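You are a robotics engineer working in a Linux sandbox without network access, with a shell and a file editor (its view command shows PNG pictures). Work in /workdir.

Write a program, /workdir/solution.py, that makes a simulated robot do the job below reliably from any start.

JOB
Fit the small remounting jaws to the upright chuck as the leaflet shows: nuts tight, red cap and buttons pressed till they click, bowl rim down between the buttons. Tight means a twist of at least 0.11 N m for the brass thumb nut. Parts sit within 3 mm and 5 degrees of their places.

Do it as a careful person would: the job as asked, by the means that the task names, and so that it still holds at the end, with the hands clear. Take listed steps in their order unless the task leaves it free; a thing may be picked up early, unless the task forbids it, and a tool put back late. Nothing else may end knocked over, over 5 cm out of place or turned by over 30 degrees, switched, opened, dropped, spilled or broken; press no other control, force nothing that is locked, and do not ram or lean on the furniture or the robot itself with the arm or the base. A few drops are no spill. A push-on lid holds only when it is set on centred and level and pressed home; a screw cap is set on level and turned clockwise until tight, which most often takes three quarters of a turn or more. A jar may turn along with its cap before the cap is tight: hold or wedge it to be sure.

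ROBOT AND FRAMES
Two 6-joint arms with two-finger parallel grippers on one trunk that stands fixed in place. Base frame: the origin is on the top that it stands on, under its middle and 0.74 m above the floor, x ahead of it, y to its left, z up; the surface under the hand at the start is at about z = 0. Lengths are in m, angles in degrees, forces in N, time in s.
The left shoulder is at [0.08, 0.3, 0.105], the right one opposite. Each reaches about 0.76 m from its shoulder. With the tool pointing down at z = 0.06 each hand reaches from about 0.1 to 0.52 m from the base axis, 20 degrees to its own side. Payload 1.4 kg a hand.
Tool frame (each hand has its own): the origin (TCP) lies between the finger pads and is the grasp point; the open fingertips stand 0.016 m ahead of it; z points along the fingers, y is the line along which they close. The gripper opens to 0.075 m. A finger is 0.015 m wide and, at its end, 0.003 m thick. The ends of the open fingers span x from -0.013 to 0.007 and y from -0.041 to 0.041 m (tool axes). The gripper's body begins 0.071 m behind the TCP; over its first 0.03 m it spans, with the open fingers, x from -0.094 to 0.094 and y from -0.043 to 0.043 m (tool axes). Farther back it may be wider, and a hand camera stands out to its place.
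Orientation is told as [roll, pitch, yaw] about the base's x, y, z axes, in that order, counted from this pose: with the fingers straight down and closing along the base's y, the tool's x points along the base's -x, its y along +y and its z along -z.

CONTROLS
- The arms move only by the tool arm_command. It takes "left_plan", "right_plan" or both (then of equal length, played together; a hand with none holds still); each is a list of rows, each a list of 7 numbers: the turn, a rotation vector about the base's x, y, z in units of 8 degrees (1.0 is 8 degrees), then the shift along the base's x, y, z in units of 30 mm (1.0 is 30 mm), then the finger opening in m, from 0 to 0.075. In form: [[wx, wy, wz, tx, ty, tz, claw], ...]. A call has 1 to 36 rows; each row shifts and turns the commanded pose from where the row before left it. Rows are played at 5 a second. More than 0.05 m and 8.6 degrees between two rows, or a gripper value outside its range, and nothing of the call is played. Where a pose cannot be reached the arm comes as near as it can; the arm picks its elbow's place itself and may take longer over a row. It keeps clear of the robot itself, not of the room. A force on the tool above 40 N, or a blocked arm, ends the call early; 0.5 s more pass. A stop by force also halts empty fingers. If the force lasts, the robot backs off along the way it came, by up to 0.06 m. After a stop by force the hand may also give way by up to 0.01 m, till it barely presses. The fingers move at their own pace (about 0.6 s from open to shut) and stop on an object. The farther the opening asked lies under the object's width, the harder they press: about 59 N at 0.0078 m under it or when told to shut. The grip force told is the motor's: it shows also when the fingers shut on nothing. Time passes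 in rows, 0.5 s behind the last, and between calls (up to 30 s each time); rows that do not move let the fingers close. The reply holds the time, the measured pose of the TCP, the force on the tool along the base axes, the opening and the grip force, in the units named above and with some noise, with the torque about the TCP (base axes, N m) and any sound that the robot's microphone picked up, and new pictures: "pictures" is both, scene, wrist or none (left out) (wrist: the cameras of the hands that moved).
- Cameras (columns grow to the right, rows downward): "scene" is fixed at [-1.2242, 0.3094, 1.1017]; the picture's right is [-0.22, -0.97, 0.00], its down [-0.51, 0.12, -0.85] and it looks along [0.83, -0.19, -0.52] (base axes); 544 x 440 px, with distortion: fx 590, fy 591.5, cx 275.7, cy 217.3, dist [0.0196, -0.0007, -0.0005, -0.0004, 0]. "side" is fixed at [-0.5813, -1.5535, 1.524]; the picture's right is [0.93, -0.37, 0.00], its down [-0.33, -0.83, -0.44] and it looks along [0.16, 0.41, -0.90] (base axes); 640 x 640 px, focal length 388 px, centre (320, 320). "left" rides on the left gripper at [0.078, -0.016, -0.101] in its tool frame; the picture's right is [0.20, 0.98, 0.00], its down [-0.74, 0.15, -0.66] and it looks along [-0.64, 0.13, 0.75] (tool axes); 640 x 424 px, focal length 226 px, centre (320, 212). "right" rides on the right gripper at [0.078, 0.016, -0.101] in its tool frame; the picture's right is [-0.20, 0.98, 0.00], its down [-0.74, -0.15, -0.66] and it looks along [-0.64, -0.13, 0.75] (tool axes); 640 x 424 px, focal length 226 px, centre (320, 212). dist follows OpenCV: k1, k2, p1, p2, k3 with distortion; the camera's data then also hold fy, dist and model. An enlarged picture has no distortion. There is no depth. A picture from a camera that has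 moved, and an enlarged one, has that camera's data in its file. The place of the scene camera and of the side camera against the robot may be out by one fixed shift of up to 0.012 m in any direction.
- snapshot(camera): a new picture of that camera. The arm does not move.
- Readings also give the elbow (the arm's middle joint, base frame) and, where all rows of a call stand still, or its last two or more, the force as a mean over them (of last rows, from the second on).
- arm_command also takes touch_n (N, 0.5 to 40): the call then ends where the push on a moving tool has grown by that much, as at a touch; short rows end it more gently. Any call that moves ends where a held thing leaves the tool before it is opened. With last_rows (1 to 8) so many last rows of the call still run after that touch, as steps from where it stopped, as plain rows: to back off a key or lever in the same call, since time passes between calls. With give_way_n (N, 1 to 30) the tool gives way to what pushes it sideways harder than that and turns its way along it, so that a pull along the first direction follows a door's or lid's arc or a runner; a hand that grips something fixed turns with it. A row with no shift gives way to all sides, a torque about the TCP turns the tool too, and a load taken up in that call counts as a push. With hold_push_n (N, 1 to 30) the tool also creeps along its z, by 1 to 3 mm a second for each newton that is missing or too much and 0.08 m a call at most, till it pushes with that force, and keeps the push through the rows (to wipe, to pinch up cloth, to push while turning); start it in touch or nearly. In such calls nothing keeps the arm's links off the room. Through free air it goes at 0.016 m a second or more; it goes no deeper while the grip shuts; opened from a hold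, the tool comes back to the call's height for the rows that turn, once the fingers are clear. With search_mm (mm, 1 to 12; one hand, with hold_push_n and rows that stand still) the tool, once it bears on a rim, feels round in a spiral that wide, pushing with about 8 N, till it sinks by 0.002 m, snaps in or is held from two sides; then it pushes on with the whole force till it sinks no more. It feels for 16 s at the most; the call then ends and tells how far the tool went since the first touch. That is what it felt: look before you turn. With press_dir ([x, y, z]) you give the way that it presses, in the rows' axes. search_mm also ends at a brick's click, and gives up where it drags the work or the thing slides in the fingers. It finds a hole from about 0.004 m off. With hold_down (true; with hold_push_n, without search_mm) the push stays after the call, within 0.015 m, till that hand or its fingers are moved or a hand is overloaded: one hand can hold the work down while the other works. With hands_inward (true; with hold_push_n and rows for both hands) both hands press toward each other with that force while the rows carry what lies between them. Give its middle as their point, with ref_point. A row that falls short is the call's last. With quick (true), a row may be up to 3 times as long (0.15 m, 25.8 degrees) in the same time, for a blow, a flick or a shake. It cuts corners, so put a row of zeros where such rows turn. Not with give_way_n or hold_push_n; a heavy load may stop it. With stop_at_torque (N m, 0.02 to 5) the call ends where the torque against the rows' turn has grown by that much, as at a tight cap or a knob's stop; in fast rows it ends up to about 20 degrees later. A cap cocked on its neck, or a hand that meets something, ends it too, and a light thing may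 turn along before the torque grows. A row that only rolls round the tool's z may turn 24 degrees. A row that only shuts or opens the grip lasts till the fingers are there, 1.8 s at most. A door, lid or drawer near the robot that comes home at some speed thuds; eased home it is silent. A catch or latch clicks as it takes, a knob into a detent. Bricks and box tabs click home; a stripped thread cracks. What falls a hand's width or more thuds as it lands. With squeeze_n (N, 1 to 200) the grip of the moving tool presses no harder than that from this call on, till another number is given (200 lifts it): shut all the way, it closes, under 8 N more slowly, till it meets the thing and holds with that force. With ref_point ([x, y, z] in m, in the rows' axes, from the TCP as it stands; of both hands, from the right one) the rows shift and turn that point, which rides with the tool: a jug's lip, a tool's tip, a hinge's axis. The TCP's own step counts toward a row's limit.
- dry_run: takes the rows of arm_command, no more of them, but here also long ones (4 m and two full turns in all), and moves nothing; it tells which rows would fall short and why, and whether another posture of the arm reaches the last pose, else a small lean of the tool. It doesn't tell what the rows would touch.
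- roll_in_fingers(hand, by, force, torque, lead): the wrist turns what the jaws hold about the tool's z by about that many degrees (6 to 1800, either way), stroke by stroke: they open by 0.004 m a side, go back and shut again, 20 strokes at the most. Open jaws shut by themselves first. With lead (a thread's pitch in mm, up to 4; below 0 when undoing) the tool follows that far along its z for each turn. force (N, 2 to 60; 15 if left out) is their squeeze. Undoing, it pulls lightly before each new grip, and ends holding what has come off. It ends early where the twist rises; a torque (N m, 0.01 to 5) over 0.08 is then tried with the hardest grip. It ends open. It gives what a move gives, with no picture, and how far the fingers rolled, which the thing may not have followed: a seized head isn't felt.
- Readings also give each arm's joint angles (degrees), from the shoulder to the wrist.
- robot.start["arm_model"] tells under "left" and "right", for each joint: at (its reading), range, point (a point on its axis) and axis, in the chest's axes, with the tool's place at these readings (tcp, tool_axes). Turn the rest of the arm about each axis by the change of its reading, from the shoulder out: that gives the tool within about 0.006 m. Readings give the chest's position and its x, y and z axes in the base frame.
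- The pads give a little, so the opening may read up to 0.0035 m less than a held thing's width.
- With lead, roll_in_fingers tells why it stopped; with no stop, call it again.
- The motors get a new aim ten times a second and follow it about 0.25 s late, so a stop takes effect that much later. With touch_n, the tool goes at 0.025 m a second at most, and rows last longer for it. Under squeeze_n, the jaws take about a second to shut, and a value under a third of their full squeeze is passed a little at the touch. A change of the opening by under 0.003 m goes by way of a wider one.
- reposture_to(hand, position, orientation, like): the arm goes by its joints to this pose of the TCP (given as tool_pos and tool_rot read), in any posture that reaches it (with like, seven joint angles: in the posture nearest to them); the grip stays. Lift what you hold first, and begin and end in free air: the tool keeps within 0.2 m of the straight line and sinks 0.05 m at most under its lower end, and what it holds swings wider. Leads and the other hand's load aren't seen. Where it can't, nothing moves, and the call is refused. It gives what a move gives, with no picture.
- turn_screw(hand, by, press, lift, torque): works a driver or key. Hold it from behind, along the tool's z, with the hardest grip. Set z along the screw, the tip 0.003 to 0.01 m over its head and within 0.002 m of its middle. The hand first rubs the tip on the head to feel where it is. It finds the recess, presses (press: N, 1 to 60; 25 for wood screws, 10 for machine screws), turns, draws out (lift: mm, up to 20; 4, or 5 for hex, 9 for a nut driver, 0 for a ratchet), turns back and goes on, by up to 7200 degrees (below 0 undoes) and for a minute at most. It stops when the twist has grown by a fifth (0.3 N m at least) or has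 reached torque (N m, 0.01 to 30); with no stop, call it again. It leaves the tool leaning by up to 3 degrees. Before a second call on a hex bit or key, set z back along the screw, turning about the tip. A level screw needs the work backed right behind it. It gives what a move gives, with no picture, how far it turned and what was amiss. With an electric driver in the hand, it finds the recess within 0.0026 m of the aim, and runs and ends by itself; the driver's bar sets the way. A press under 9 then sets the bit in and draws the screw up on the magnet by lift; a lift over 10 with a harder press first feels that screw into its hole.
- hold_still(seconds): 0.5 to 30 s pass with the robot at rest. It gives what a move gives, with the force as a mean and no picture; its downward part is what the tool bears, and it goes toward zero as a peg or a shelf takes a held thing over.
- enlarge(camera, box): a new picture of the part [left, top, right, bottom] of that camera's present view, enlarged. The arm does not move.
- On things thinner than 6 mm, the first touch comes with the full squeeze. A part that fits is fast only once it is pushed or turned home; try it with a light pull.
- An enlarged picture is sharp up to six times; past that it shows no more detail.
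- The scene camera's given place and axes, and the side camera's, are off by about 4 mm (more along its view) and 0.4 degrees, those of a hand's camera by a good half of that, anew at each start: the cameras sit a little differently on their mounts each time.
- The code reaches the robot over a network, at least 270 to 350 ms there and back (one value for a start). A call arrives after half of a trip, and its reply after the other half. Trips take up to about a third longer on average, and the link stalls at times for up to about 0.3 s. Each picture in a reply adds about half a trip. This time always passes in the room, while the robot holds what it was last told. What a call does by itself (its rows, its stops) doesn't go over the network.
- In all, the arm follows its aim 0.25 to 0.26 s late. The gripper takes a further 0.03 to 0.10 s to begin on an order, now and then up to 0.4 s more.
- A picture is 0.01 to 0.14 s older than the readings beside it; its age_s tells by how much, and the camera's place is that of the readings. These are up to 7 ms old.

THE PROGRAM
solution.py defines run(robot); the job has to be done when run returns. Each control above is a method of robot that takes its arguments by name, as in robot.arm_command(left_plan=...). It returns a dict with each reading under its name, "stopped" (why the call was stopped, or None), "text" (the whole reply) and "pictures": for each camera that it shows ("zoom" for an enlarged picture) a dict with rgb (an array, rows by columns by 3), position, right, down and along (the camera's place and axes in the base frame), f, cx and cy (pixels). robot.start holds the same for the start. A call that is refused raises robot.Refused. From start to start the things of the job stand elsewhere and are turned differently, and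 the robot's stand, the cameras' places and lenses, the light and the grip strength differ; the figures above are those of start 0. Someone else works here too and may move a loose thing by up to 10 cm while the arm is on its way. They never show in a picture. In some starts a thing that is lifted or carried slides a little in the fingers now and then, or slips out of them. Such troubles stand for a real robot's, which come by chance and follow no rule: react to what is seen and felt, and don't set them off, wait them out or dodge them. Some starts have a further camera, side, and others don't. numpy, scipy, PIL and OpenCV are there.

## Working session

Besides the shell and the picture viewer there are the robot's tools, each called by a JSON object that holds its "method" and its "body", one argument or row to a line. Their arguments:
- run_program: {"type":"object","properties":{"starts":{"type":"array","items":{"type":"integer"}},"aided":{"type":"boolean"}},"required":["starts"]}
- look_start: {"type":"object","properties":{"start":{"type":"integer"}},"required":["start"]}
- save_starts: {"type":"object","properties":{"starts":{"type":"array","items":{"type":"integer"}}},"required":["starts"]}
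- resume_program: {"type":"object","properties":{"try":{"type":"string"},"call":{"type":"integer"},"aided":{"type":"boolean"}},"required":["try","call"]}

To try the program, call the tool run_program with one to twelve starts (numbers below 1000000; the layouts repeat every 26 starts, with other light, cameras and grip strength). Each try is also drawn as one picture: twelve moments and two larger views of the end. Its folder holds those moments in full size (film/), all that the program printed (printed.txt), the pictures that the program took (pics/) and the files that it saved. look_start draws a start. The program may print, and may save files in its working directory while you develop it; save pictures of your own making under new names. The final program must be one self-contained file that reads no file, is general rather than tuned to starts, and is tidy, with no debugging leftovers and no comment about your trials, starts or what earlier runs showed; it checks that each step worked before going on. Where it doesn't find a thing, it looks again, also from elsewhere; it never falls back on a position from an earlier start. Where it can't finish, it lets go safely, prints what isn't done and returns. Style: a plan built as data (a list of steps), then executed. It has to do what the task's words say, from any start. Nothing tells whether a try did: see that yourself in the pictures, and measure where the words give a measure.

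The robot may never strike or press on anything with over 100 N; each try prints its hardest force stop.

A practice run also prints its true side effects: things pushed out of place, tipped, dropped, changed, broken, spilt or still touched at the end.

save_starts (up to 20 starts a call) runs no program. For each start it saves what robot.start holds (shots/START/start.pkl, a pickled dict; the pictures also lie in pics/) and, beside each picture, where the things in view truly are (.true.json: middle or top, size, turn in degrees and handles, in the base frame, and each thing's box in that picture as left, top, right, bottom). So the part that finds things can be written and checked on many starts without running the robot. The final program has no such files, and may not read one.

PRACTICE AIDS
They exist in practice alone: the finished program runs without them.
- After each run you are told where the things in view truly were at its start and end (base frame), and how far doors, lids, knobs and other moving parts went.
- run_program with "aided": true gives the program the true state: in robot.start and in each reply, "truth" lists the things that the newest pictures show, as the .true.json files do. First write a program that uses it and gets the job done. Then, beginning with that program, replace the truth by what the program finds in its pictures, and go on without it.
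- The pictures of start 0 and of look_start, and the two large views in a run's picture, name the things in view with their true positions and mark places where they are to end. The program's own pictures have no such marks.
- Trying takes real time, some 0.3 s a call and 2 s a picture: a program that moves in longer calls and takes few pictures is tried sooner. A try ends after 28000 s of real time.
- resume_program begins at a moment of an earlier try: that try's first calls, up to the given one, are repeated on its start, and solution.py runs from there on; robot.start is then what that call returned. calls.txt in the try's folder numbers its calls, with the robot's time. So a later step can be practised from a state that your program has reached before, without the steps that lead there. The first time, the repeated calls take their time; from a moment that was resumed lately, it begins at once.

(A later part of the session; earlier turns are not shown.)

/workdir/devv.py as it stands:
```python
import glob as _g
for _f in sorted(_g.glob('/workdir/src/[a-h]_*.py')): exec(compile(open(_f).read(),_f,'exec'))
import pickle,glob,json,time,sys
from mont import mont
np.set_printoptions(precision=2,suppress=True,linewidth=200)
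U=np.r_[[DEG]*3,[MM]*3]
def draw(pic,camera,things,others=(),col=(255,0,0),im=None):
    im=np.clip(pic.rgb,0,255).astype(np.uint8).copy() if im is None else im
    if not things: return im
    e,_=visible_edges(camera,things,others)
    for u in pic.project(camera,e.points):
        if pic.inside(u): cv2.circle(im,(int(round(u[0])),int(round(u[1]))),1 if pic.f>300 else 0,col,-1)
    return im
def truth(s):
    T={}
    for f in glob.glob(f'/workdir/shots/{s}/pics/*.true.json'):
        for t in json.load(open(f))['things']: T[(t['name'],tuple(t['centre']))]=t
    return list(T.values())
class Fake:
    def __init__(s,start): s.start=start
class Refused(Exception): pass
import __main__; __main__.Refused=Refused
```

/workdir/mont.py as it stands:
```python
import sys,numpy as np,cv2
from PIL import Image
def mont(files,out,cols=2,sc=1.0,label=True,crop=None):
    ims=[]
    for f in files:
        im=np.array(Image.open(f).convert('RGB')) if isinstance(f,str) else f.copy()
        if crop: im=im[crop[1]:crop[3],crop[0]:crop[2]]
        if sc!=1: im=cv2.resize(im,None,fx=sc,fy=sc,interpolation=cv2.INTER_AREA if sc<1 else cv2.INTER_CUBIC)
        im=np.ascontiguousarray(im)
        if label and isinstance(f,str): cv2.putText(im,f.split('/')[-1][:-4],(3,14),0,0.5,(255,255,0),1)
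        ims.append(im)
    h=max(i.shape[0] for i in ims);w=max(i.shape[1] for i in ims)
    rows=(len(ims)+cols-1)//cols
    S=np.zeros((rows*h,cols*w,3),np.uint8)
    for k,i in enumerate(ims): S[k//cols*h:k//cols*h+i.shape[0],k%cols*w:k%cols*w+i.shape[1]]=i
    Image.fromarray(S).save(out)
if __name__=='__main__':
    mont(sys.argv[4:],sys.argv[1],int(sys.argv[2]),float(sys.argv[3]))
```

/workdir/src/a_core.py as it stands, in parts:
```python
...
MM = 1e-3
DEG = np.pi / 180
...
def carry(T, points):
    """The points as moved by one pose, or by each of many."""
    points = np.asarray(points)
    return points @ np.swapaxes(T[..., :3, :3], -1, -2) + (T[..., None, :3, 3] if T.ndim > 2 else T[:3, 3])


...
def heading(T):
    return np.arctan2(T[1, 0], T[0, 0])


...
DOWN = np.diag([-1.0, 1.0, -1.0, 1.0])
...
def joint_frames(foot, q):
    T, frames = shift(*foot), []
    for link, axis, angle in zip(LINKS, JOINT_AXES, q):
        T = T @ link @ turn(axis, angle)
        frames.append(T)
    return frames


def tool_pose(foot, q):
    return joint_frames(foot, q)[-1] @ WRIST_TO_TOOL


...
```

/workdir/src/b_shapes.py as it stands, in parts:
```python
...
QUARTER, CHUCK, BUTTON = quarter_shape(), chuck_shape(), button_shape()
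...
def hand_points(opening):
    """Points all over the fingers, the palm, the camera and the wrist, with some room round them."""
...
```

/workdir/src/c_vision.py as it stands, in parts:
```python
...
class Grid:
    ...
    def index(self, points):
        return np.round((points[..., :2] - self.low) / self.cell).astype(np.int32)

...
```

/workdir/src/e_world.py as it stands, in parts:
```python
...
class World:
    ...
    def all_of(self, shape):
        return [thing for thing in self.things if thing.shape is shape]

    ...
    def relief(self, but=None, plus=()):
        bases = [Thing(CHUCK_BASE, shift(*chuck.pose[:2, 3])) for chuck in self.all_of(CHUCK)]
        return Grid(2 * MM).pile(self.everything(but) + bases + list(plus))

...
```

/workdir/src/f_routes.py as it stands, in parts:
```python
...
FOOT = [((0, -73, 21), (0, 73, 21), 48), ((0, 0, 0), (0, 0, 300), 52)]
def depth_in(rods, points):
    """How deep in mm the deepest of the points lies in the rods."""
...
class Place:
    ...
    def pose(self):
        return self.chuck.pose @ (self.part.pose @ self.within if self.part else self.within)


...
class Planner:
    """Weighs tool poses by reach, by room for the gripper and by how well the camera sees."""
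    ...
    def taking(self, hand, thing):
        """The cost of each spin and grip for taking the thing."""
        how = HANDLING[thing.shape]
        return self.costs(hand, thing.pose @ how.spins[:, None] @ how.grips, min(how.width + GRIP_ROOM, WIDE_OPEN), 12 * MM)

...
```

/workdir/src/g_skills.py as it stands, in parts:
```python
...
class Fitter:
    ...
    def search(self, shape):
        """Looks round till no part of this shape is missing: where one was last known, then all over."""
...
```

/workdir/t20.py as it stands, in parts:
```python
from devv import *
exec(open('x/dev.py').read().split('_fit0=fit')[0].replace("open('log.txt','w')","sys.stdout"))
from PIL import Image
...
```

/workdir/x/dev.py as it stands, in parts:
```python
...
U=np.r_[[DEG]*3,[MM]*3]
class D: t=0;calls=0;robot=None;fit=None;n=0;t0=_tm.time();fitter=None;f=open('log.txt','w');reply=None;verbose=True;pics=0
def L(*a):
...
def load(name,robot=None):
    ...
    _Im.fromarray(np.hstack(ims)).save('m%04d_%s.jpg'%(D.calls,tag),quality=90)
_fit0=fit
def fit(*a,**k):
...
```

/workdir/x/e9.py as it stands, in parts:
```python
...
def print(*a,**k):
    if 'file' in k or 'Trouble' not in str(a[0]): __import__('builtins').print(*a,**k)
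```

```bash
cd /workdir; for s in 3 12; do echo "== $s"; grep -E "DROP|TROUBLE|GIVEUP|found|PICK|SET DOWN|stopover|STEP|confirm .* False|VISIT" runs/039_start$s/log.txt | grep -v "deliberate" | awk '/STEP cap/{p=1} p' | sed 's/ q \[.*//; s/ q0\.\([0-9]*\) n\([0-9]*\).*/ q.\1 n\2/; s/; the commanded pose.*//; s/  */ /g' | cut -d' ' -f3- | cut -c1-100 | head -130; done
```

```text
== 3
#14 STEP cap
#14 PICK right cap [315. 82. 23.] lean 0 tilt 12
#24 DROP cap 3 13 [314. 90. 149.]
#31 VISIT left [287. 45. 146.] [-46. 12. -4. -22. -1. 2.]
#34 found cap [317. 81. 23.] lean 2 q.80 n60
#34 PICK right cap [317. 81. 23.] lean 2 tilt 11
#56 STEP quarter
#56 PICK right quarter [167. -36. 6.] lean 0 tilt 5
#65 DROP quarter 3 23 [162. -27. 113.]
#72 VISIT left [166. -7. 146.] [-69. 7. 1. -22. -3. -5.]
#75 found quarter [169. -33. 6.] lean 0 q.97 n176
#75 PICK left quarter [169. -33. 6.] lean 0 tilt 12
#97 PICK right quarter [ 386. -263. 6.] lean 0 tilt 5
#107 DROP quarter 2 21 [ 401. -259. 87.]
#114 VISIT right [ 363. -264. 146.] [ 7. 3. 6. -26. -1. -6.]
#116 found quarter [ 390. -264. 6.] lean 0 q.87 n159
#116 PICK right quarter [ 390. -264. 6.] lean 0 tilt 5
#124 TROUBLE the right hand stopped: stopped in row 5 (right hand): the held thing left the tool
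#129 VISIT right [ 357. -259. 146.] [ 8. 2. 7. -26. -1. -7.]
#131 found quarter [ 387. -261. 6.] lean 0 q.88 n160
#131 PICK right quarter [ 387. -261. 6.] lean 0 tilt 5
#153 PICK right quarter [437. 70. 6.] lean 0 tilt 20
#157 found quarter [413. 18. 5.] lean 0 q.98 n174
#157 TROUBLE a quarter is not where it was
#159 PICK right quarter [413. 18. 5.] lean 0 tilt 12
#181 PICK right quarter [ 206. -363. 6.] lean 0 tilt 5
#189 DROP quarter 10 18 [ 249. -231. 135.]
#196 VISIT right [ 232. -164. 146.] [ 39. -16. 22. -24. -1. -7.]
#198 found quarter [ 263. -229. 6.] lean 0 q.86 n157
#198 PICK right quarter [ 263. -229. 6.] lean 0 tilt 41
#199 TROUBLE the right hand can't get there
#201 PICK right quarter [ 263. -229. 6.] lean 0 tilt 34
#202 TROUBLE the right hand can't get there
#204 PICK right quarter [ 263. -229. 6.] lean 0 tilt 41
#205 TROUBLE the right hand can't get there
#207 PICK right quarter [ 263. -229. 6.] lean 0 tilt 34
#208 TROUBLE the right hand can't get there
#210 PICK right quarter [ 263. -229. 6.] lean 0 tilt 41
#211 TROUBLE the right hand can't get there
#213 PICK right quarter [ 263. -229. 6.] lean 0 tilt 27
#214 TROUBLE the right hand can't get there
#216 PICK right quarter [ 263. -229. 6.] lean 0 tilt 41
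#217 TROUBLE the right hand can't get there
#219 GIVEUP the trouble doesn't go away
#219 STEP nut
#219 PICK right nut [268. 118. 25.] lean 0 tilt 12
#250 PICK right nut [262. 159. 25.] lean 0 tilt 20
#274 PICK left nut [256. 201. 25.] lean 0 tilt 20
#283 DROP nut 7 15 [269. 143. 150.]
#290 VISIT right [263. 8. 146.] [ 57. 17. -11. -24. 2. 4.]
#293 found nut [270. 137. 26.] lean 0 q.92 n77
#293 PICK right nut [270. 137. 26.] lean 0 tilt 12
#315 PICK left nut [232. 243. 25.] lean 0 tilt 20
#324 DROP nut 7 18 [245. 202. 152.]
#331 VISIT left [219. 128. 146.] [-45. -12. 19. -22. -2. 0.]
#332 VISIT left [210. 96. 146.] [-51. -5. 13. -13. 12. 66.]
#334 found nut [184. 188. 7.] lean 178 q.87 n95
#334 PICK left nut [184. 188. 7.] lean 178 tilt 45
#341 SET DOWN left nut firm True
#341 stopover [200. 133. 14.] lean 103 tilt -30
#348 found nut [204. 129. 11.] lean 90 q.62 n70
#348 PICK left nut [204. 129. 11.] lean 90 tilt 35
#355 SET DOWN left nut firm True
#355 stopover [199. 98. 2.] lean 20 tilt -35
#362 found nut [198. 89. 8.] lean 2 q.99 n85
#362 PICK right nut [198. 89. 8.] lean 2 tilt 11
#392 STEP tighten
STEP button
PICK right button [310. 124. 21.] lean 0 tilt 12
DROP button 1 16 [305. 134. 72.]
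VISIT left [273. 131. 146.] [-36. -3. 12. -23. -4. -8.]
found button [310. 123. 21.] lean 1 q1.00 n44 [-0.17 -0.62 0. 0.22 -0.08 -0.26]
PICK right button [310. 123. 21.] lean 1 tilt 12
PICK right button [351. 130. 21.] lean 0 tilt 20
DROP button 11 17 [304. -54. 159.]
VISIT right [ 244. -175. 146.] [ 35. -16. 22. -24. -0. -4.]
VISIT right [ 282. -191. 146.] [ 26. -7. 14. -13. 16. 79.]
VISIT right [ 244. -141. 146.] [ 42. -8. 16. -15. -14. -70.]
found button [484. 102. 9.] lean 90 q.92 n36
PICK right button [484. 102. 9.] lean 90 tilt 45
TROUBLE the right hand doesn't get to its place
PICK left button [482. 102. 9.] lean 90 tilt 45
PICK right button [304. 166. 21.] lean 0 tilt 20
PICK left button [339. 214. 21.] lean 0 tilt 20
PICK left button [291. 249. 21.] lean 0 tilt 27
PICK left button [333. 256. 21.] lean 0 tilt 20
STEP bowl
PICK left bowl [552. 262. 31.] lean 0 tilt 27
DROP bowl 17 19 [ 299. -100. 196.]
VISIT right [ 267. -135. 146.] [ 39. -7. 15. -26. 2. 7.]
VISIT right [ 300. -144. 146.] [ 33. 1. 7. -15. 15. 72.]
VISIT right [262. -94. 146.] [ 46. 2. 6. -14. -14. -75.]
VISIT right [ 301. -117. 146.] [ 38. 1. 7. -27. -1. -7.]
VISIT left [141. -67. 146.] [-75. 19. -13. -20. -2. 1.]
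VISIT right [ 296. -300. 146.] [ 0. -13. 20. -25. 0. 1.]
VISIT right [ 432. -118. 132.] [ 28. 12. 1. -46. -6. -10.]
VISIT left [301. 117. 146.] [-35. 4. 6. -23. -0. 6.]
found bowl [ 298. -116. 114.] lean 1 q.74 n83
PICK right bowl [ 298. -116. 114.] lean 1 tilt 20
== 12
#12 STEP cap
#12 PICK right cap [268. 42. 23.] lean 0 tilt 5
#20 DROP cap 0 12 [273. 38. 83.]
#27 VISIT left [242. 64. 146.] [-53. 2. 7. -25. 2. 8.]
#30 found cap [269. 43. 23.] lean 1 q.81 n58
#30 PICK left cap [269. 43. 23.] lean 1 tilt 11
#96 STEP quarter
#96 PICK right quarter [ 322. -233. 6.] lean 0 tilt 12
#107 DROP quarter 3 13 [ 329. -238. 108.]
#114 VISIT right [ 307. -217. 146.] [ 18. -6. 15. -24. -0. -2.]
#116 found quarter [ 319. -242. 6.] lean 0 q1.00 n182 [ 0. 0.05 -0.01 -0.04 0.01 0.07]
#116 PICK right quarter [ 319. -242. 6.] lean 0 tilt 5
#144 PICK right quarter [ 141. -161. 6.] lean 0 tilt 5
#172 PICK left quarter [458. 182. 6.] lean 0 tilt 12
#194 PICK right quarter [ 435. -312. 6.] lean 0 tilt 12
#225 STEP nut
#225 PICK right nut [222. 79. 25.] lean 0 tilt 5
#247 PICK right nut [217. 120. 26.] lean 0 tilt 12
#276 PICK left nut [212. 162. 26.] lean 0 tilt 12
#299 PICK left nut [208. 203. 25.] lean 0 tilt 12
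#327 STEP tighten
STEP button
PICK right button [305. 88. 21.] lean 0 tilt 12
PICK right button [264. 83. 21.] lean 0 tilt 5
PICK right button [301. 130. 21.] lean 0 tilt 20
PICK right button [259. 125. 21.] lean 0 tilt 12
PICK left button [296. 171. 21.] lean 0 tilt 12
PICK left button [254. 166. 21.] lean 0 tilt 5
PICK left button [291. 213. 21.] lean 0 tilt 12
PICK left button [249. 208. 21.] lean 0 tilt 5
DROP button 3 15 [256. 203. 129.]
VISIT left [261. 185. 150.] [-31. 1. 8. -11. 1. 0.]
found button [245. 242. 13.] lean 179 q.77 n49
PICK left button [245. 242. 13.] lean 179 tilt 45
SET DOWN left button firm True
stopover [362. 102. 11.] lean 100 tilt -35
found button [363. 105. 9.] lean 91 q.92 n55
PICK left button [363. 105. 9.] lean 91 tilt -5
SET DOWN left button firm True
stopover [159. 138. 8.] lean 61 tilt -35
VISIT right [143. 74. 154.] [ 77. 7. 3. -40. -0. -0.]
VISIT right [211. 93. 154.] [ 62. 29. -28. -11. 29. 72.]
VISIT right [126. 81. 154.] [ 81. 9. 0. -38. -10. -18.]
VISIT left [234. 148. 156.] [-42. -13. 18. -22. -1. -3.]
VISIT left [225. 115. 156.] [-49. -7. 12. -14. 14. 63.]
found button [163. 135. 9.] lean 91 q.96 n50
PICK left button [163. 135. 9.] lean 91 tilt 35
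STEP bowl
PICK left bowl [393. 383. 31.] lean 0 tilt 27
DROP bowl 6 20 [399. 343. 197.]
VISIT left [352. 244. 146.] [-12. 1. 7. -26. -0. -3.]
found bowl [380. 330. 31.] lean 0 q.81 n125
PICK left bowl [380. 330. 31.] lean 0 tilt 27
```

```bash
cd /workdir && cat > lg.sh <<'EOF'
#!/bin/bash
# lg.sh run : the events of a try
grep -E "DROP|TROUBLE|GIVEUP|found|PICK|SET DOWN|stopover|STEP|confirm .* False|VISIT|Trace|Error" runs/$1/log.txt | grep -v "deliberate" | awk '/STEP/{p=1} p' | sed 's/ q \[.*//; s/ q\([01]\.[0-9]*\) n\([0-9]*\).*/ q\1 n\2/; s/; the commanded pose.*//; s/  */ /g; s/^ //; s/\[ /[/g; s/\. / /g; s/\.\]/]/g; s/^\(.*VISIT [a-z]* [^]]*]\).*/\1/' | cut -d' ' -f2- | cut -c1-100
EOF
chmod +x lg.sh; ./lg.sh 039_start20 | head -75; echo; grep -A1 "#198 PICK" runs/039_start3/log.txt | cut -c1-600;  grep -A1 "#213 PICK" runs/039_start3/log.txt | cut -c1-600
```

```text
#12 STEP cap
#12 PICK right cap [207 -52 23] lean 0 tilt 5
#21 DROP cap 5 14 [212 -45 147]
#28 VISIT left [251 -79 146]
#31 found cap [211 -58 31] lean 1 q0.97 n71
#31 PICK right cap [211 -58 31] lean 1 tilt 5
#54 STEP quarter
#54 PICK right quarter [155 -220 6] lean 0 tilt 5
#80 PICK right quarter [344 -392 6] lean 0 tilt 5
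#103 PICK left quarter [388 127 6] lean 0 tilt 27
#112 DROP quarter 5 20 [402 132 132]
#119 VISIT left [352 99 146]
#121 found quarter [378 123 6] lean 0 q0.99 n181
#121 PICK right quarter [378 123 6] lean 0 tilt 20
#131 TROUBLE the right hand stopped: stopped in row 13 (right hand): the held thing left the tool
#136 VISIT right [367 -128 146]
#138 found quarter [395 -49 5] lean 0 q0.98 n177
#138 PICK right quarter [395 -49 5] lean 0 tilt 5
#160 PICK right quarter [137 -407 6] lean 0 tilt 5
#161 TROUBLE the right hand can't get there
#163 PICK right quarter [137 -407 6] lean 0 tilt 12
#164 TROUBLE the right hand can't get there
#166 PICK right quarter [137 -407 6] lean 0 tilt -5
#167 TROUBLE the right hand can't get there
#169 PICK right quarter [137 -407 6] lean 0 tilt -5
#170 TROUBLE the right hand can't get there
#172 PICK right quarter [137 -407 6] lean 0 tilt 27
#182 DROP quarter 12 20 [257 -276 141]
#183 TROUBLE the right hand stopped: out of reach
#185 VISIT right [152 -504 150]
#188 found quarter [139 -414 6] lean 1 q1.00 n102
#188 PICK right quarter [139 -414 6] lean 1 tilt -5
#189 TROUBLE the right hand can't get there
#191 PICK right quarter [139 -414 6] lean 1 tilt 5
#192 TROUBLE the right hand can't get there
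#194 PICK right quarter [139 -414 6] lean 1 tilt -5
#205 TROUBLE a quarter has turned in the fingers
#209 GIVEUP the trouble doesn't go away
#210 STEP nut
#210 PICK right nut [179 2 25] lean 0 tilt 5
#230 PICK right nut [191 41 25] lean 0 tilt 5
#258 PICK right nut [202 82 25] lean 0 tilt 12
#267 DROP nut 13 15 [345 -113 148]
#274 VISIT right [303 -136 146]
#275 VISIT right [342 -151 146]
#276 VISIT right [303 -102 146]
#277 VISIT left [214 59 156]
#279 VISIT left [197 30 156]
#281 found nut [353 -84 7] lean 178 q0.74 n77
#281 PICK right nut [205 139 25] lean 0 tilt 12
#286 found nut [216 100 26] lean 0 q0.98 n92
#286 TROUBLE a nut is not where it was
#288 PICK right nut [216 100 26] lean 0 tilt 5
#308 TROUBLE no hand can take a nut
#310 TROUBLE no hand can take a nut
#312 TROUBLE no hand can take a nut
#314 TROUBLE no hand can take a nut
#316 TROUBLE no hand can take a nut
#318 TROUBLE no hand can take a nut
#320 TROUBLE no hand can take a nut
#322 TROUBLE no hand can take a nut
#324 GIVEUP the trouble doesn't go away
#324 STEP tighten
#385 TROUBLE the right hand doesn't get to its place
#523 STEP button
#523 PICK right button [260 -22 21] lean 0 tilt 5
#531 DROP button 0 11 [263 -13 85]
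#538 VISIT left [239 6 146]
#544 VISIT left [222 -23 146]
#546 found button [259 -22 22] lean 1 q1.00 n44
#546 PICK right button [259 -22 22] lean 1 tilt 5
#569 PICK right button [219 -11 21] lean 0 tilt 5
#588 PICK right button [284 59 21] lean 0 tilt 5
#611 PICK right button [243 71 21] lean 0 tilt 5
#632 PICK right button [295 99 21] lean 0 tilt 12

 430.2 #198 PICK right quarter [ 263. -229.    6.] lean 0 tilt 41 q [ 20. -52.  74. -66.   4.   4.] real 353
 430.2 #199    << ["right hand would fall short: row 9, 10, 11, 12, 13 (row 9: the arm would meet the robot's body; short by 0.019 m and 0.0 degrees; no clear posture reaches the last pose from here; it does with the tool turned by [-23.0, 12.0, -15.0] degrees about the base axes)"]
 444.9 #213 PICK right quarter [ 263. -229.    6.] lean 0 tilt 27 q [ 18. -36.  64. -57.   8.  16.] real 360
 444.9 #214    << ["right hand would fall short: row 9, 10, 11, 12 (row 9: the arm would meet the robot's body; short by 0.008 m and 0.0 degrees; no clear posture reaches the last pose from here; it does with the tool turned by [-17.0, 24.0, 0.0] degrees about the base axes)"]
```

```bash
cd /workdir && ./lg.sh 039_start9 | awk '/VISIT/{n++; if(n>3) next} !/VISIT/{if(n>3) print "  ...",n,"visits"; n=0} {print}' | head -90
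```

```text
#14 STEP cap
#14 PICK right cap [376 -3 23] lean 0 tilt 5
#26 DROP cap 7 12 [358 -90 143]
#33 VISIT right [324 -176 146]
#35 found cap [322 11 31] lean 0 q0.81 n57
#35 PICK right cap [322 11 31] lean 0 tilt 12
#71 STEP quarter
#71 PICK right quarter [208 -69 6] lean 0 tilt 5
#79 DROP quarter 5 26 [214 -78 130]
#86 VISIT right [213 -114 146]
#88 found quarter [209 -68 6] lean 0 q0.99 n181
#88 PICK right quarter [209 -68 6] lean 0 tilt 5
#114 PICK right quarter [303 -353 6] lean 0 tilt 5
#136 PICK right quarter [429 -356 6] lean 0 tilt 12
#144 DROP quarter 11 13 [409 -170 130]
#151 VISIT right [381 -176 146]
#156 VISIT right [397 -197 146]
#161 VISIT right [385 -151 146]
  ... 31 visits
#277 GIVEUP a quarter is nowhere to be seen
#277 PICK right quarter [202 99 6] lean 0 tilt 5
#285 DROP quarter 8 31 [231 48 138]
#292 VISIT right [243 10 146]
#294 found quarter [249 48 6] lean 0 q0.99 n181
#294 PICK right quarter [249 48 6] lean 0 tilt -5
#321 STEP nut
#321 PICK right nut [331 41 25] lean 0 tilt 5
#332 DROP nut 8 14 [337 -90 135]
#339 VISIT right [324 -196 146]
#342 found nut [345 -71 88] lean 0 q0.58 n62
#342 PICK right nut [345 -71 88] lean 0 tilt 5
#367 PICK right nut [331 83 25] lean 0 tilt 12
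#397 PICK right nut [332 125 25] lean 0 tilt 20
#425 PICK right nut [332 167 25] lean 0 tilt 27
#436 DROP nut 3 15 [332 154 125]
#443 VISIT left [306 147 146]
#446 found nut [330 167 26] lean 1 q0.95 n89
#446 PICK right nut [330 167 26] lean 1 tilt 27
#456 TROUBLE the right hand doesn't get to its place
#458 PICK right nut [330 167 26] lean 0 tilt 27
#483 STEP tighten
#736 STEP button
#736 PICK right button [374 41 21] lean 0 tilt 12
#744 DROP button 11 16 [342 -143 151]
#751 VISIT right [284 -239 146]
#756 VISIT right [308 -263 146]
#761 VISIT right [293 -206 146]
  ... 34 visits
#933 GIVEUP a button is nowhere to be seen
#933 PICK right button [416 41 21] lean 0 tilt 20
#957 PICK right button [374 83 21] lean 0 tilt 20
#984 PICK right button [416 83 21] lean 0 tilt 20
#992 DROP button 8 13 [415 -35 148]
#999 VISIT right [391 -145 146]
#1004 VISIT right [403 -157 146]
#1009 VISIT right [387 -119 146]
#1011 found button [419 -37 11] lean 2 q0.81 n39
#1011 PICK right button [374 125 21] lean 0 tilt 20
#1031 PICK left button [416 125 21] lean 0 tilt 20
#1052 PICK left button [374 167 21] lean 0 tilt 20
#1079 STEP bowl
#1079 PICK left bowl [592 175 31] lean 0 tilt 41
#1087 DROP bowl 14 19 [411 -81 204]
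#1094 VISIT right [322 -168 146]
#1100 VISIT right [342 -184 146]
#1105 VISIT right [322 -134 146]
  ... 31 visits
#1184 GIVEUP a bowl is nowhere to be seen
```

```bash
cd /workdir && ./lg.sh 039_start20 | tail -n +76 | head -30; ls runs/039_start9/m*visit.jpg | sed 's/.*\///' | tr '\n' ' ' | cut -c1-900; python3 mont.py v/a.png 3 0.8 runs/039_start9/film/11* runs/039_start20/film/11* runs/039_start3/film/11*; python3 - <<'EOF'
from PIL import Image
import glob
for s in (9,20,3): print(Image.open(glob.glob(f'/workdir/runs/039_start{s}/film/11*')[0]).size)
EOF
```

```text
#666 PICK right button [255 111 21] lean 0 tilt 12
#674 DROP button 7 17 [302 57 160]
#681 VISIT right [305 -67 146]
#684 found button [323 38 9] lean 92 q0.92 n55
#684 PICK right button [323 38 9] lean 92 tilt 45
#691 SET DOWN right button firm True
#691 stopover [160 -180 10] lean 12 tilt -35
#701 VISIT left [138 -108 162]
#707 VISIT left [95 -141 162]
#709 found button [168 -185 9] lean 90 q0.90 n55
#709 PICK right button [168 -185 9] lean 90 tilt 15
#718 SET DOWN right button firm True
#718 stopover [161 -182 10] lean 40 tilt -35
#729 VISIT left [142 -111 159]
#735 VISIT left [99 -144 159]
#737 found button [161 -176 9] lean 90 q0.93 n50
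#737 PICK left button [161 -176 9] lean 90 tilt 45
#745 SET DOWN left button firm True
#745 stopover [201 180 10] lean 11 tilt -35
#755 VISIT right [170 120 163]
#761 VISIT right [240 120 163]
#766 VISIT right [144 146 163]
#771 VISIT left [213 57 156]
#777 VISIT left [196 27 156]
#779 found button [192 178 9] lean 91 q0.91 n51
#779 PICK left button [192 178 9] lean 91 tilt 10
#786 SET DOWN left button firm True
#786 stopover [242 181 9] lean 47 tilt -35
#796 VISIT left [205 179 171]
#801 VISIT left [205 179 171]
m0035_visit.jpg m0088_visit.jpg m0156_visit.jpg m0161_visit.jpg m0166_visit.jpg m0171_visit.jpg m0176_visit.jpg m0179_visit.jpg m0184_visit.jpg m0190_visit.jpg m0191_visit.jpg m0196_visit.jpg m0200_visit.jpg m0206_visit.jpg m0211_visit.jpg m0216_visit.jpg m0221_visit.jpg m0223_visit.jpg m0227_visit.jpg m0233_visit.jpg m0238_visit.jpg m0243_visit.jpg m0248_visit.jpg m0250_visit.jpg m0251_visit.jpg m0254_visit.jpg m0255_visit.jpg m0256_visit.jpg m0257_visit.jpg m0263_visit.jpg m0267_visit.jpg m0272_visit.jpg m0277_visit.jpg m0294_visit.jpg m0342_visit.jpg m0446_visit.jpg m0756_visit.jpg m0761_visit.jpg m0766_visit.jpg m0772_visit.jpg m0777_visit.jpg m0782_visit.jpg m0788_visit.jpg m0793_visit.jpg m0799_visit.jpg m0804_visit.jpg m0810_visit.jpg m0816_visit.jpg m0822_visit.jpg m0827_visit.jpg m0833_visit.jpg m0838_visit.jpg m0843_visit.jpg m0849_visit.jpg m0854_visit.jpg m0859_visit.jpg m086
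(640, 400)
(640, 400)
(640, 400)
```

View /workdir/runs/039_start9/film.png

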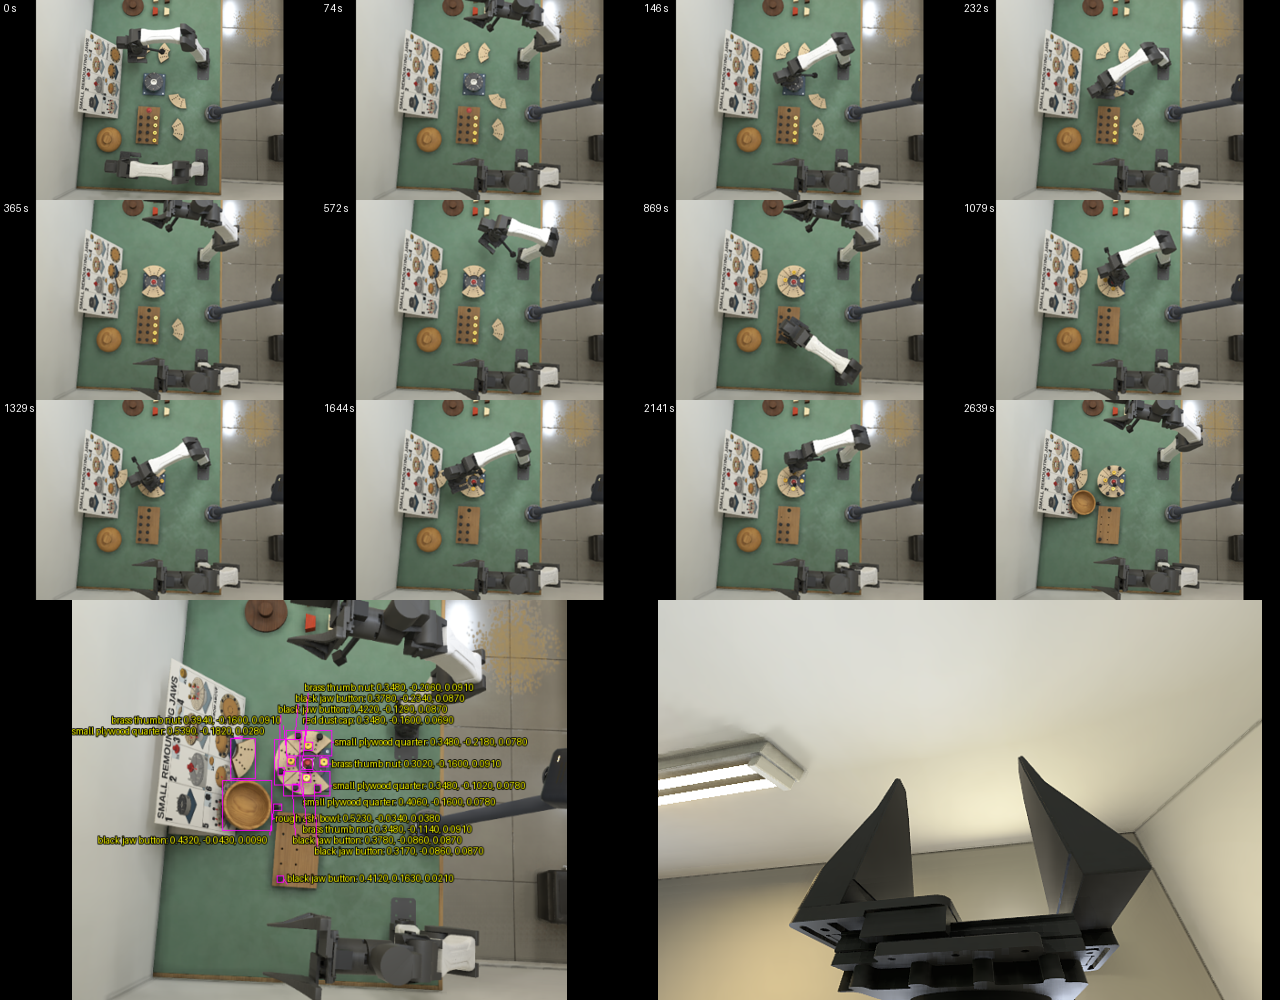

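```bash
cd /workdir
grep -h -B1 "would fall" runs/039_start20/log.txt runs/037_start*/log.txt | grep -v "^--" | sed 's/.*PICK/PICK/; s/real.*//; s/.*would fall short/   /; s/; no clear.*//' | cut -c1-170 | head -40
cat > t21.py <<'EOF'
from devv import *
exec(open('x/dev.py').read().split('_fit0=fit')[0].replace("open('log.txt','w')","sys.stdout"))
from PIL import Image
f=load(sys.argv[1]);w=f.world;w.failures=[]
P=Planner(w);t=w.all_of(QUARTER)[0];print(t.centre,heading(t.pose)/DEG)
for h in w.hands:
    print(h.name);print(P.taking(h,t).reshape(10,8).round().astype(int))
im=(np.clip(P.relief.values/0.1,0,1)*200+55*(P.relief.values>0)).astype(np.uint8)
im=np.dstack([im]*3)
for h in w.hands: cv2.circle(im,tuple(P.relief.index(h.foot)[::-1].tolist()),26,(255,0,0))
Image.fromarray(im[::-1,::-1][130:480,180:720]).resize((1080,700)).save('v/a.png')
EOF
python3 t21.py runs/039_start3/trouble0199.pkl
```

```text
PICK right quarter [ 137. -407.    6.] lean 0 tilt 5 q [-44. -25.  57. -38.   2.  35.] 
   : row 22 (row 22: the arm would meet the robot's body; short by 0.013 m and 0.0 degrees
PICK right quarter [ 137. -407.    6.] lean 0 tilt 12 q [-49. -32.  60. -39.   7.  39.] 
   : row 22 (row 22: the arm would meet the robot's body; short by 0.024 m and 0.0 degrees
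PICK right quarter [ 137. -407.    6.] lean 0 tilt -5 q [-39. -14.  52. -35.  -3.  29.] 
   : row 22 (row 22: the arm would meet the robot's body; short by 0.017 m and 0.0 degrees
PICK right quarter [ 137. -407.    6.] lean 0 tilt -5 q [-38. -23.  58. -33.  -5.  51.] 
   : row 19, 20 (row 19: the arm would meet the robot's body; short by 0.016 m and 1.0 degrees
PICK right quarter [ 139. -414.    6.] lean 1 tilt -5 q [-43.  -5.  46. -37.  -2.  11.] 
   : row 12 (row 12: the arm would meet the robot's body; short by 0.004 m and 0.0 degrees
PICK right quarter [ 139. -414.    6.] lean 1 tilt 5 q [-49. -29.  60. -34.   3.  61.] 
   : row 17, 18 (row 17: the arm would meet the robot's body; short by 0.014 m and 0.0 degrees
[ 0.26 -0.23  0.01] 92.21222046990496
left
[[200 200 200 200 200 200 200 200]
 [200 200 200 200 200 200 200 200]
 [200 200 200 200 200 200 200 200]
 [200 200 200 200 200 200 200 200]
 [200 200 200 200 200 200 200 200]
 [200 200 200 200 200 200 200 200]
 [200 200 200 200 200 200 200 200]
 [200 200 200 200 200 200 200 200]
 [200 200 200 200 200 200 200 200]
 [200 200 200 200 200 200 200 200]]
right
[[200 200 200 200 200 200 200 200]
 [200 200 200 200 200 200 200 200]
 [200 200 200 200 200 200 200 200]
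 [200 200 200 200 200 200 200 200]
 [200 200 200 200 200 200 200 200]
 [200 200 200 200 200 200 200 115]
 [200 200 200 200 200 200 200 200]
 [200 200 200 200 200 200 200 200]
 [200 200 200 200 200 200 200 200]
 [200 200 200 200 200 100  88 122]]
```

View /workdir/v/a.png

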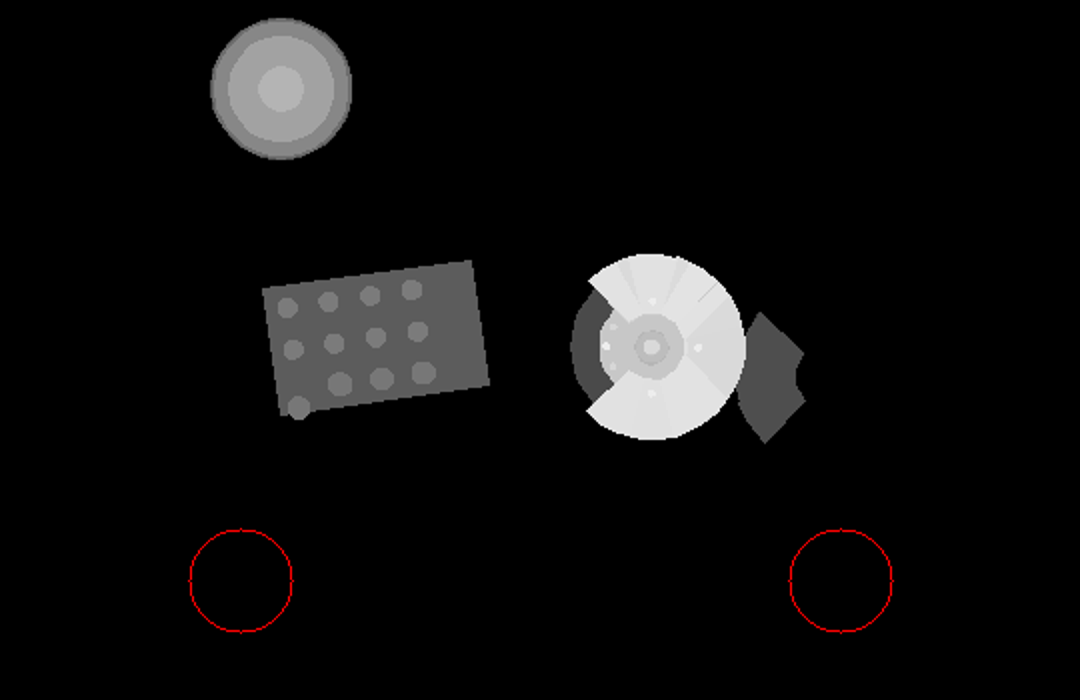

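```bash
cd /workdir && python3 mont.py v/a.png 1 0.9 runs/039_start9/m0156_visit.jpg runs/039_start9/m0161_visit.jpg runs/039_start9/m0756_visit.jpg runs/039_start9/m0761_visit.jpg; grep -A8 "#151 VISIT" runs/039_start9/log.txt | cut -c1-140;  grep -A14 "#751 VISIT" runs/039_start9/log.txt | cut -c1-140
```

```text
 304.2 #151 VISIT right [ 381. -176.  146.] [ 20.  13.  -5. -20.  -1.  -7.]
 308.4 #152   look r chuck True q0.62 n320 [ 0.07  0.45  0.01  0.63 -0.87  0.57]
 308.4 #152   look r board True q0.79 n37 [ 0.02 -0.08 -0.08  0.58 -0.01  0.18]
 308.4 #153   lies? quarter [ 497. -147.   -0.] lean 0
 308.4 #154   lies? quarter [ 601. -213.    1.] lean 1
 308.4 #155   lies? quarter [ 538. -251.   -0.] lean 0
 308.4 #156   lies? quarter [ 575. -147.    0.] lean 1
 308.4 #156 VISIT right [ 397. -197.  146.] [ 16.  16. -10. -15.  11.  41.]
 316.4 #157   look r chuck True q0.66 n307 [ 0.33  0.15 -0.2  -0.11 -0.26  0.04]
1521.3 #751 VISIT right [ 284. -239.  146.] [ 14. -11.  20. -21.   0.  -1.]
1523.8 #752   look r chuck True q0.64 n499 [-0.16 -0.06 -0.1   1.01  0.41 -1.68]
1523.8 #753   lies? button [ 427. -159.  101.] lean 135
1523.8 #754   lies? button [ 421. -158.   97.] lean 27
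1523.8 #755   lies? button [ 434. -151.   94.] lean 90
1523.8 #756   lies? button [ 434. -151.   94.] lean 90
1523.8 #756 VISIT right [ 308. -263.  146.] [  7.  -4.  14. -12.  14.  65.]
1540.9 #757   look r chuck True q0.68 n635 [-0.1   0.07 -0.21 -0.19  0.14 -0.72]
1540.9 #758   lies? button [  88. -218.    9.] lean 90
1540.9 #759   lies? button [ 598. -327.   17.] lean 134
1540.9 #760   lies? button [ 596. -281.   17.] lean 135
1540.9 #761   lies? button [ 396. -221.   23.] lean 135
1540.9 #761 VISIT right [ 293. -206.  146.] [ 21.  -5.  14. -12. -14. -68.]
1556.2 #762   look r chuck False q0.55 n507 [-0.3  -0.31 -0.06  1.1  -0.77 -1.25]
1556.2 #763   lies? button [ 543. -122.    9.] lean 90
```

View /workdir/v/a.png

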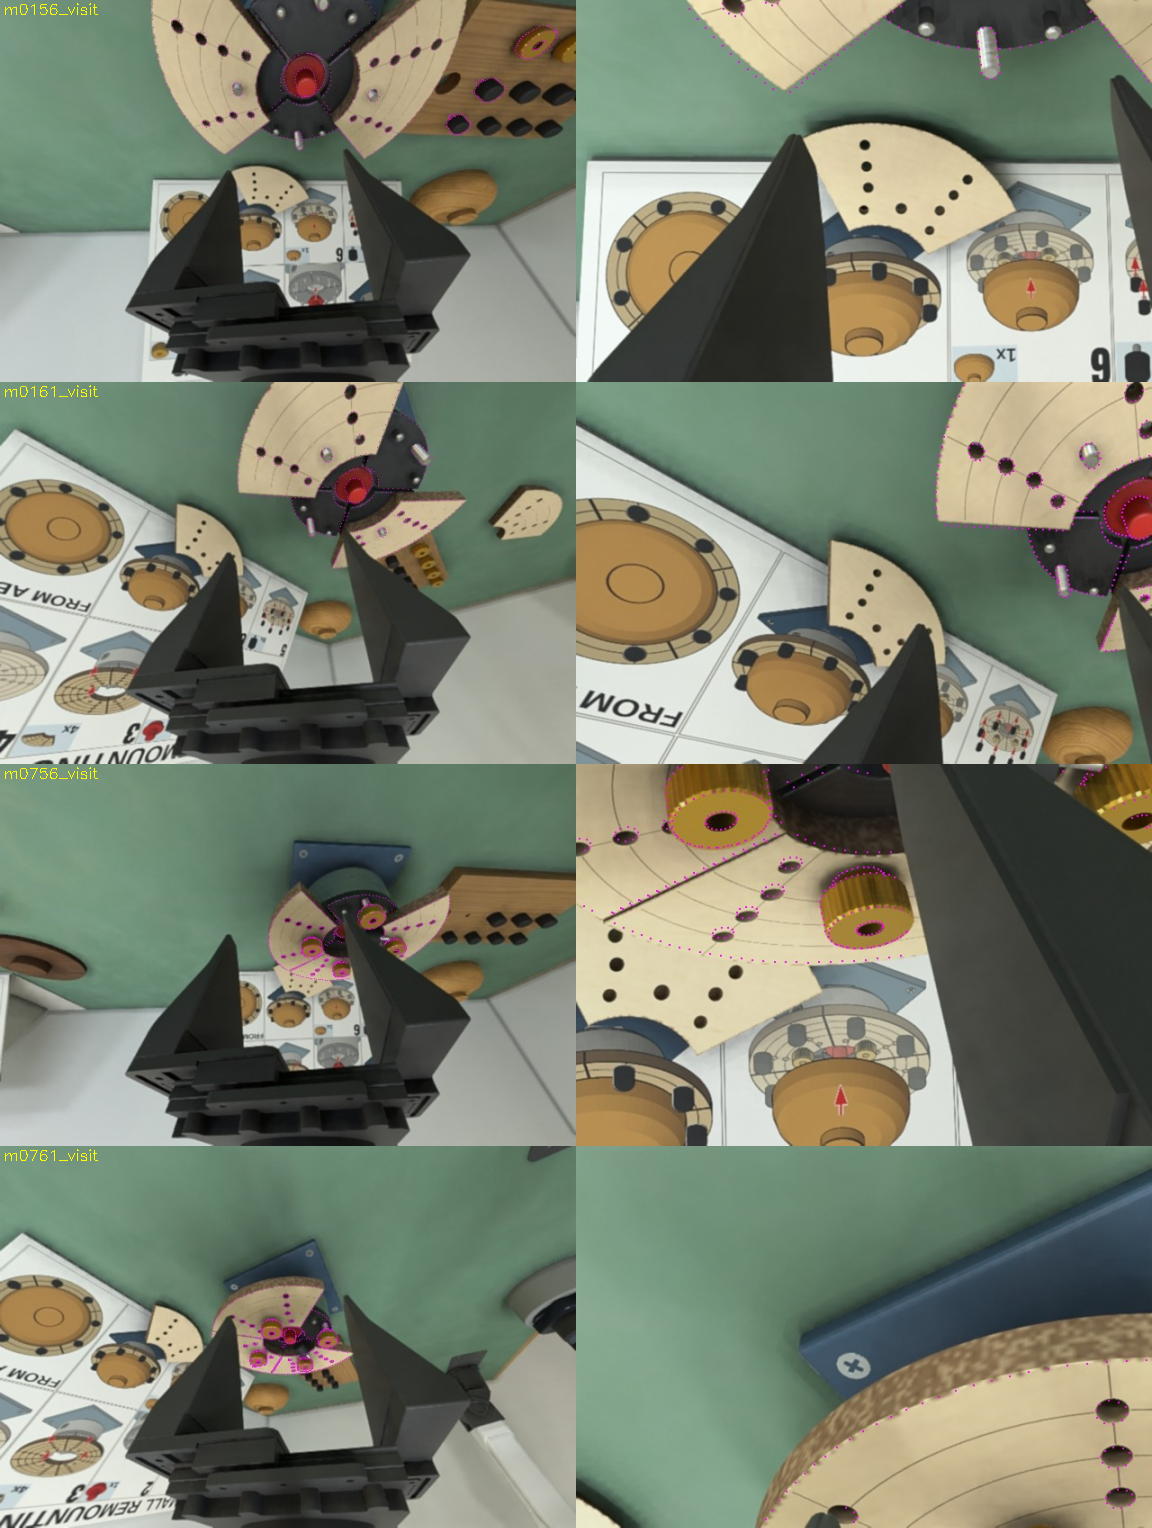

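```bash
cd /workdir && cat > t22.py <<'EOF'
from devv import *
rows=[]
for fn in glob.glob('runs/03[79]*/log.txt')+glob.glob('runs/028*/log.txt'):
    L=open(fn).read().split('\n')
    for i,l in enumerate(L):
        m=re.search(r'PICK (\w+) (\w+) .* q \[(.*?)\]',l)
        if not m: continue
        q=np.array(m[3].split(),float)*DEG
        bad=[x for x in L[i+1:i+2] if 'would fall' in x]
        if q[2]<40*DEG and not bad: continue
        foot=np.array([0.06,.3 if m[1]=='left' else -.3,.067]);T=tool_pose(foot,q);fr=joint_frames(foot,q)
        op=.075 if m[2] in('quarter',) else .037
        pts=carry(T,hand_points(op));hp=hand_points(op)
        d0=depth_in(FOOT[:1],pts-foot*[1,1,0]);d1=depth_in(FOOT[1:],pts-foot*[1,1,0])
        ua=[(fr[1][:3,3]/MM,fr[2][:3,3]/MM,0)];d2=depth_in(ua,pts)
        k=np.argmax([depth_in(ua,p[None]) for p in pts])
        rows.append((d2,'%s %s %s foot %.0f col %.0f upper %.0f at %s %s'%(fn[5:-8],m[2],(q/DEG).round(),d0,d1,d2,(hp[k]/MM).round(),re.sub(r'.*short: (row [^(]*).*short by ([\d.]+).*',r'\1 \2',bad[0]) if bad else 'ok')))
for r in sorted(rows)[::-1][:42]: print(r[1])
EOF
python3 t22.py | cut -c1-170; python3 -c "
import pickle;from devv import *
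exec(open('x/dev.py').read().split('_fit0=fit')[0].replace(\"open('log.txt','w')\",'sys.stdout'))
f=load('runs/039_start3/trouble0199.pkl');print([h.foot for h in f.world.hands])"
```

```text
039_start20 quarter [-43.  -5.  46. -37.  -2.  11.] foot -3 col 5 upper -29 at [ 117.   42. -102.] row 12  0.004
028_start39 nut [-13. -35.  58. -19. -12. -90.] foot -16 col 1 upper -31 at [-22. -54. -60.] row 17  0.021
028_start39 nut [ -13.  -34.   57.  -17.  -11. -106.] foot -16 col 1 upper -32 at [-42. -54. -60.] row 15, 16, 17, 18  0.004
028_start39 nut [ -9. -36.  58. -23.  12.  70.] foot -4 col 3 upper -32 at [ 18.  54. -60.] row 29, 30  0.018
028_start39 nut [-13. -36.  58. -22. -11. -75.] foot -14 col 0 upper -33 at [ -2. -54. -60.] row 16, 17  0.011
028_start39 nut [ -9. -35.  58. -20.  13.  85.] foot -7 col 0 upper -33 at [-22.  54. -60.] row 32  0.022
028_start39 nut [  0. -33.  57. -24.   5.  61.] foot -14 col 1 upper -33 at [ 18.  54. -60.] row 28, 29  0.009
028_start39 nut [  -1.  -33.   57.  -17.  -19. -103.] foot -21 col -3 upper -35 at [-22. -54. -60.] row 13  0.015
028_start39 nut [ -9. -35.  57. -18.  12. 100.] foot -18 col -2 upper -35 at [-42.  54. -60.] row 33  0.024
028_start39 nut [-23. -33.  57. -23.  -4. -66.] foot -20 col -2 upper -36 at [ -2. -54. -60.] row 17  0.027
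028_start39 nut [-21. -34.  57. -18.  20.  98.] foot -7 col -4 upper -36 at [-22.  54. -60.] row 32  0.026
028_start39 nut [-19. -31.  56. -27.  -3. -39.] foot -10 col -2 upper -37 at [ 18. -54. -60.] row 16  0.018
028_start16 quarter [-10. -20.  54. -47.   7.  28.] foot 1 col 1 upper -40 at [ 117.   42. -102.] ok
039_start20 quarter [-39. -14.  52. -35.  -3.  29.] foot -1 col 4 upper -40 at [101.  42. -81.] row 22  0.017
028_start39 nut [ -4. -31.  56. -27.   4.  35.] foot -7 col 9 upper -40 at [ 18.  54. -60.] ok
028_start21 quarter [107. -40.  66. -38. -31. -67.] foot 43 col -4 upper -40 at [  12.  -50. -130.] row 26, 27  0.015
039_start20 quarter [-66. -45.  65. -38.  21.  53.] foot 9 col 8 upper -41 at [  12.   50. -130.] ok
039_start20 quarter [-40. -13.  52. -36.  -4.  29.] foot 1 col 2 upper -42 at [101.  42. -81.] ok
028_start21 quarter [ 97. -39.  65. -39. -22. -58.] foot 38 col -4 upper -43 at [  12.  -50. -130.] row 16, 17  0.016
028_start21 quarter [ 100.  -29.   59.  -27.  -10. -108.] foot 42 col -8 upper -44 at [-74. -66. -62.] row 19, 20, 21  0.015
028_start21 quarter [ 90. -31.  61. -30.  -3. -98.] foot 41 col -9 upper -47 at [-47. -66. -62.] row 19, 20, 21  0.012
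039_start20 quarter [-44. -25.  57. -38.   2.  35.] foot 13 col 1 upper -48 at [101.  42. -81.] row 22  0.013
039_start20 quarter [-49. -29.  60. -34.   3.  61.] foot 17 col -9 upper -49 at [  7.  66. -62.] row 17, 18  0.014
028_start21 quarter [109. -29.  60. -28. -25. -96.] foot 44 col -11 upper -49 at [-20. -66. -62.] row 18, 19, 20  0.018
039_start20 quarter [-38. -23.  58. -33.  -5.  51.] foot 5 col -11 upper -49 at [  7.  66. -62.] row 19, 20  0.016
028_start21 quarter [ 76. -31.  63. -32.   7. -84.] foot 44 col -7 upper -50 at [-47. -66. -62.] row 29, 30, 31  0.013
028_start21 quarter [ 118.  -24.   59.  -25.  -31. -107.] foot 40 col -11 upper -50 at [-20. -66. -62.] row 22, 24, 33, 34  0.01
028_start21 quarter [100. -31.  61. -31. -18. -85.] foot 42 col -9 upper -51 at [-20. -66. -62.] row 17, 18, 19  0.015
028_start21 quarter [ 69. -13.  52. -36.   5. -32.] foot 2 col -8 upper -51 at [101. -42. -81.] row 15, 16  0.017
039_start3 quarter [ 18. -36.  64. -57.   8.  16.] foot 20 col 21 upper -51 at [ 117.   42. -102.] row 9, 10, 11, 12  0.008
028_start21 quarter [ 80. -29.  60. -34.  -3. -66.] foot 41 col -11 upper -52 at [  7. -66. -62.] row 16, 17, 18  0.007
037_start107 nut [-24. -17.  49. -50.  -4.  -4.] foot -15 col -20 upper -52 at [ 117.  -14. -102.] ok
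028_start21 quarter [ 89. -31.  60. -33. -10. -74.] foot 37 col -12 upper -53 at [  7. -66. -62.] row 16, 17, 18  0.007
028_start21 quarter [ 69. -22.  58. -34.   6. -55.] foot 41 col -15 upper -54 at [  7. -66. -62.] row 26, 27, 28  0.006
039_start3 nut [ -8. -31.  67. -44. -46. -76.] foot -22 col -22 upper -55 at [  12.  -50. -130.] ok
039_start20 quarter [-49. -32.  60. -39.   7.  39.] foot 18 col 1 upper -55 at [101.  42. -81.] row 22  0.024
037_start107 quarter [-21.  -1.  41. -38.   0.   1.] foot -35 col -24 upper -56 at [ 117.    0. -102.] ok
039_start3 nut [-27. -16.  48. -48.   7.  27.] foot -15 col -23 upper -57 at [ 117.   42. -102.] ok
028_start21 quarter [ 75. -23.  57. -39.  -1. -38.] foot 14 col -9 upper -58 at [101. -42. -81.] row 26  0.029
037_start110 nut [ -2. -21.  51. -44. -16. -38.] foot -20 col -21 upper -60 at [ 117.  -42. -102.] ok
037_start110 button [-22. -10.  43. -44.  -4.  -5.] foot -35 col -28 upper -61 at [ 117.  -14. -102.] ok
039_start12 quarter [ 71. -14.  51. -42.   4.  36.] foot -8 col -20 upper -62 at [ 117.   42. -102.] ok
[array([0.06, 0.3 , 0.11]), array([ 0.06, -0.3 ,  0.11])]
```

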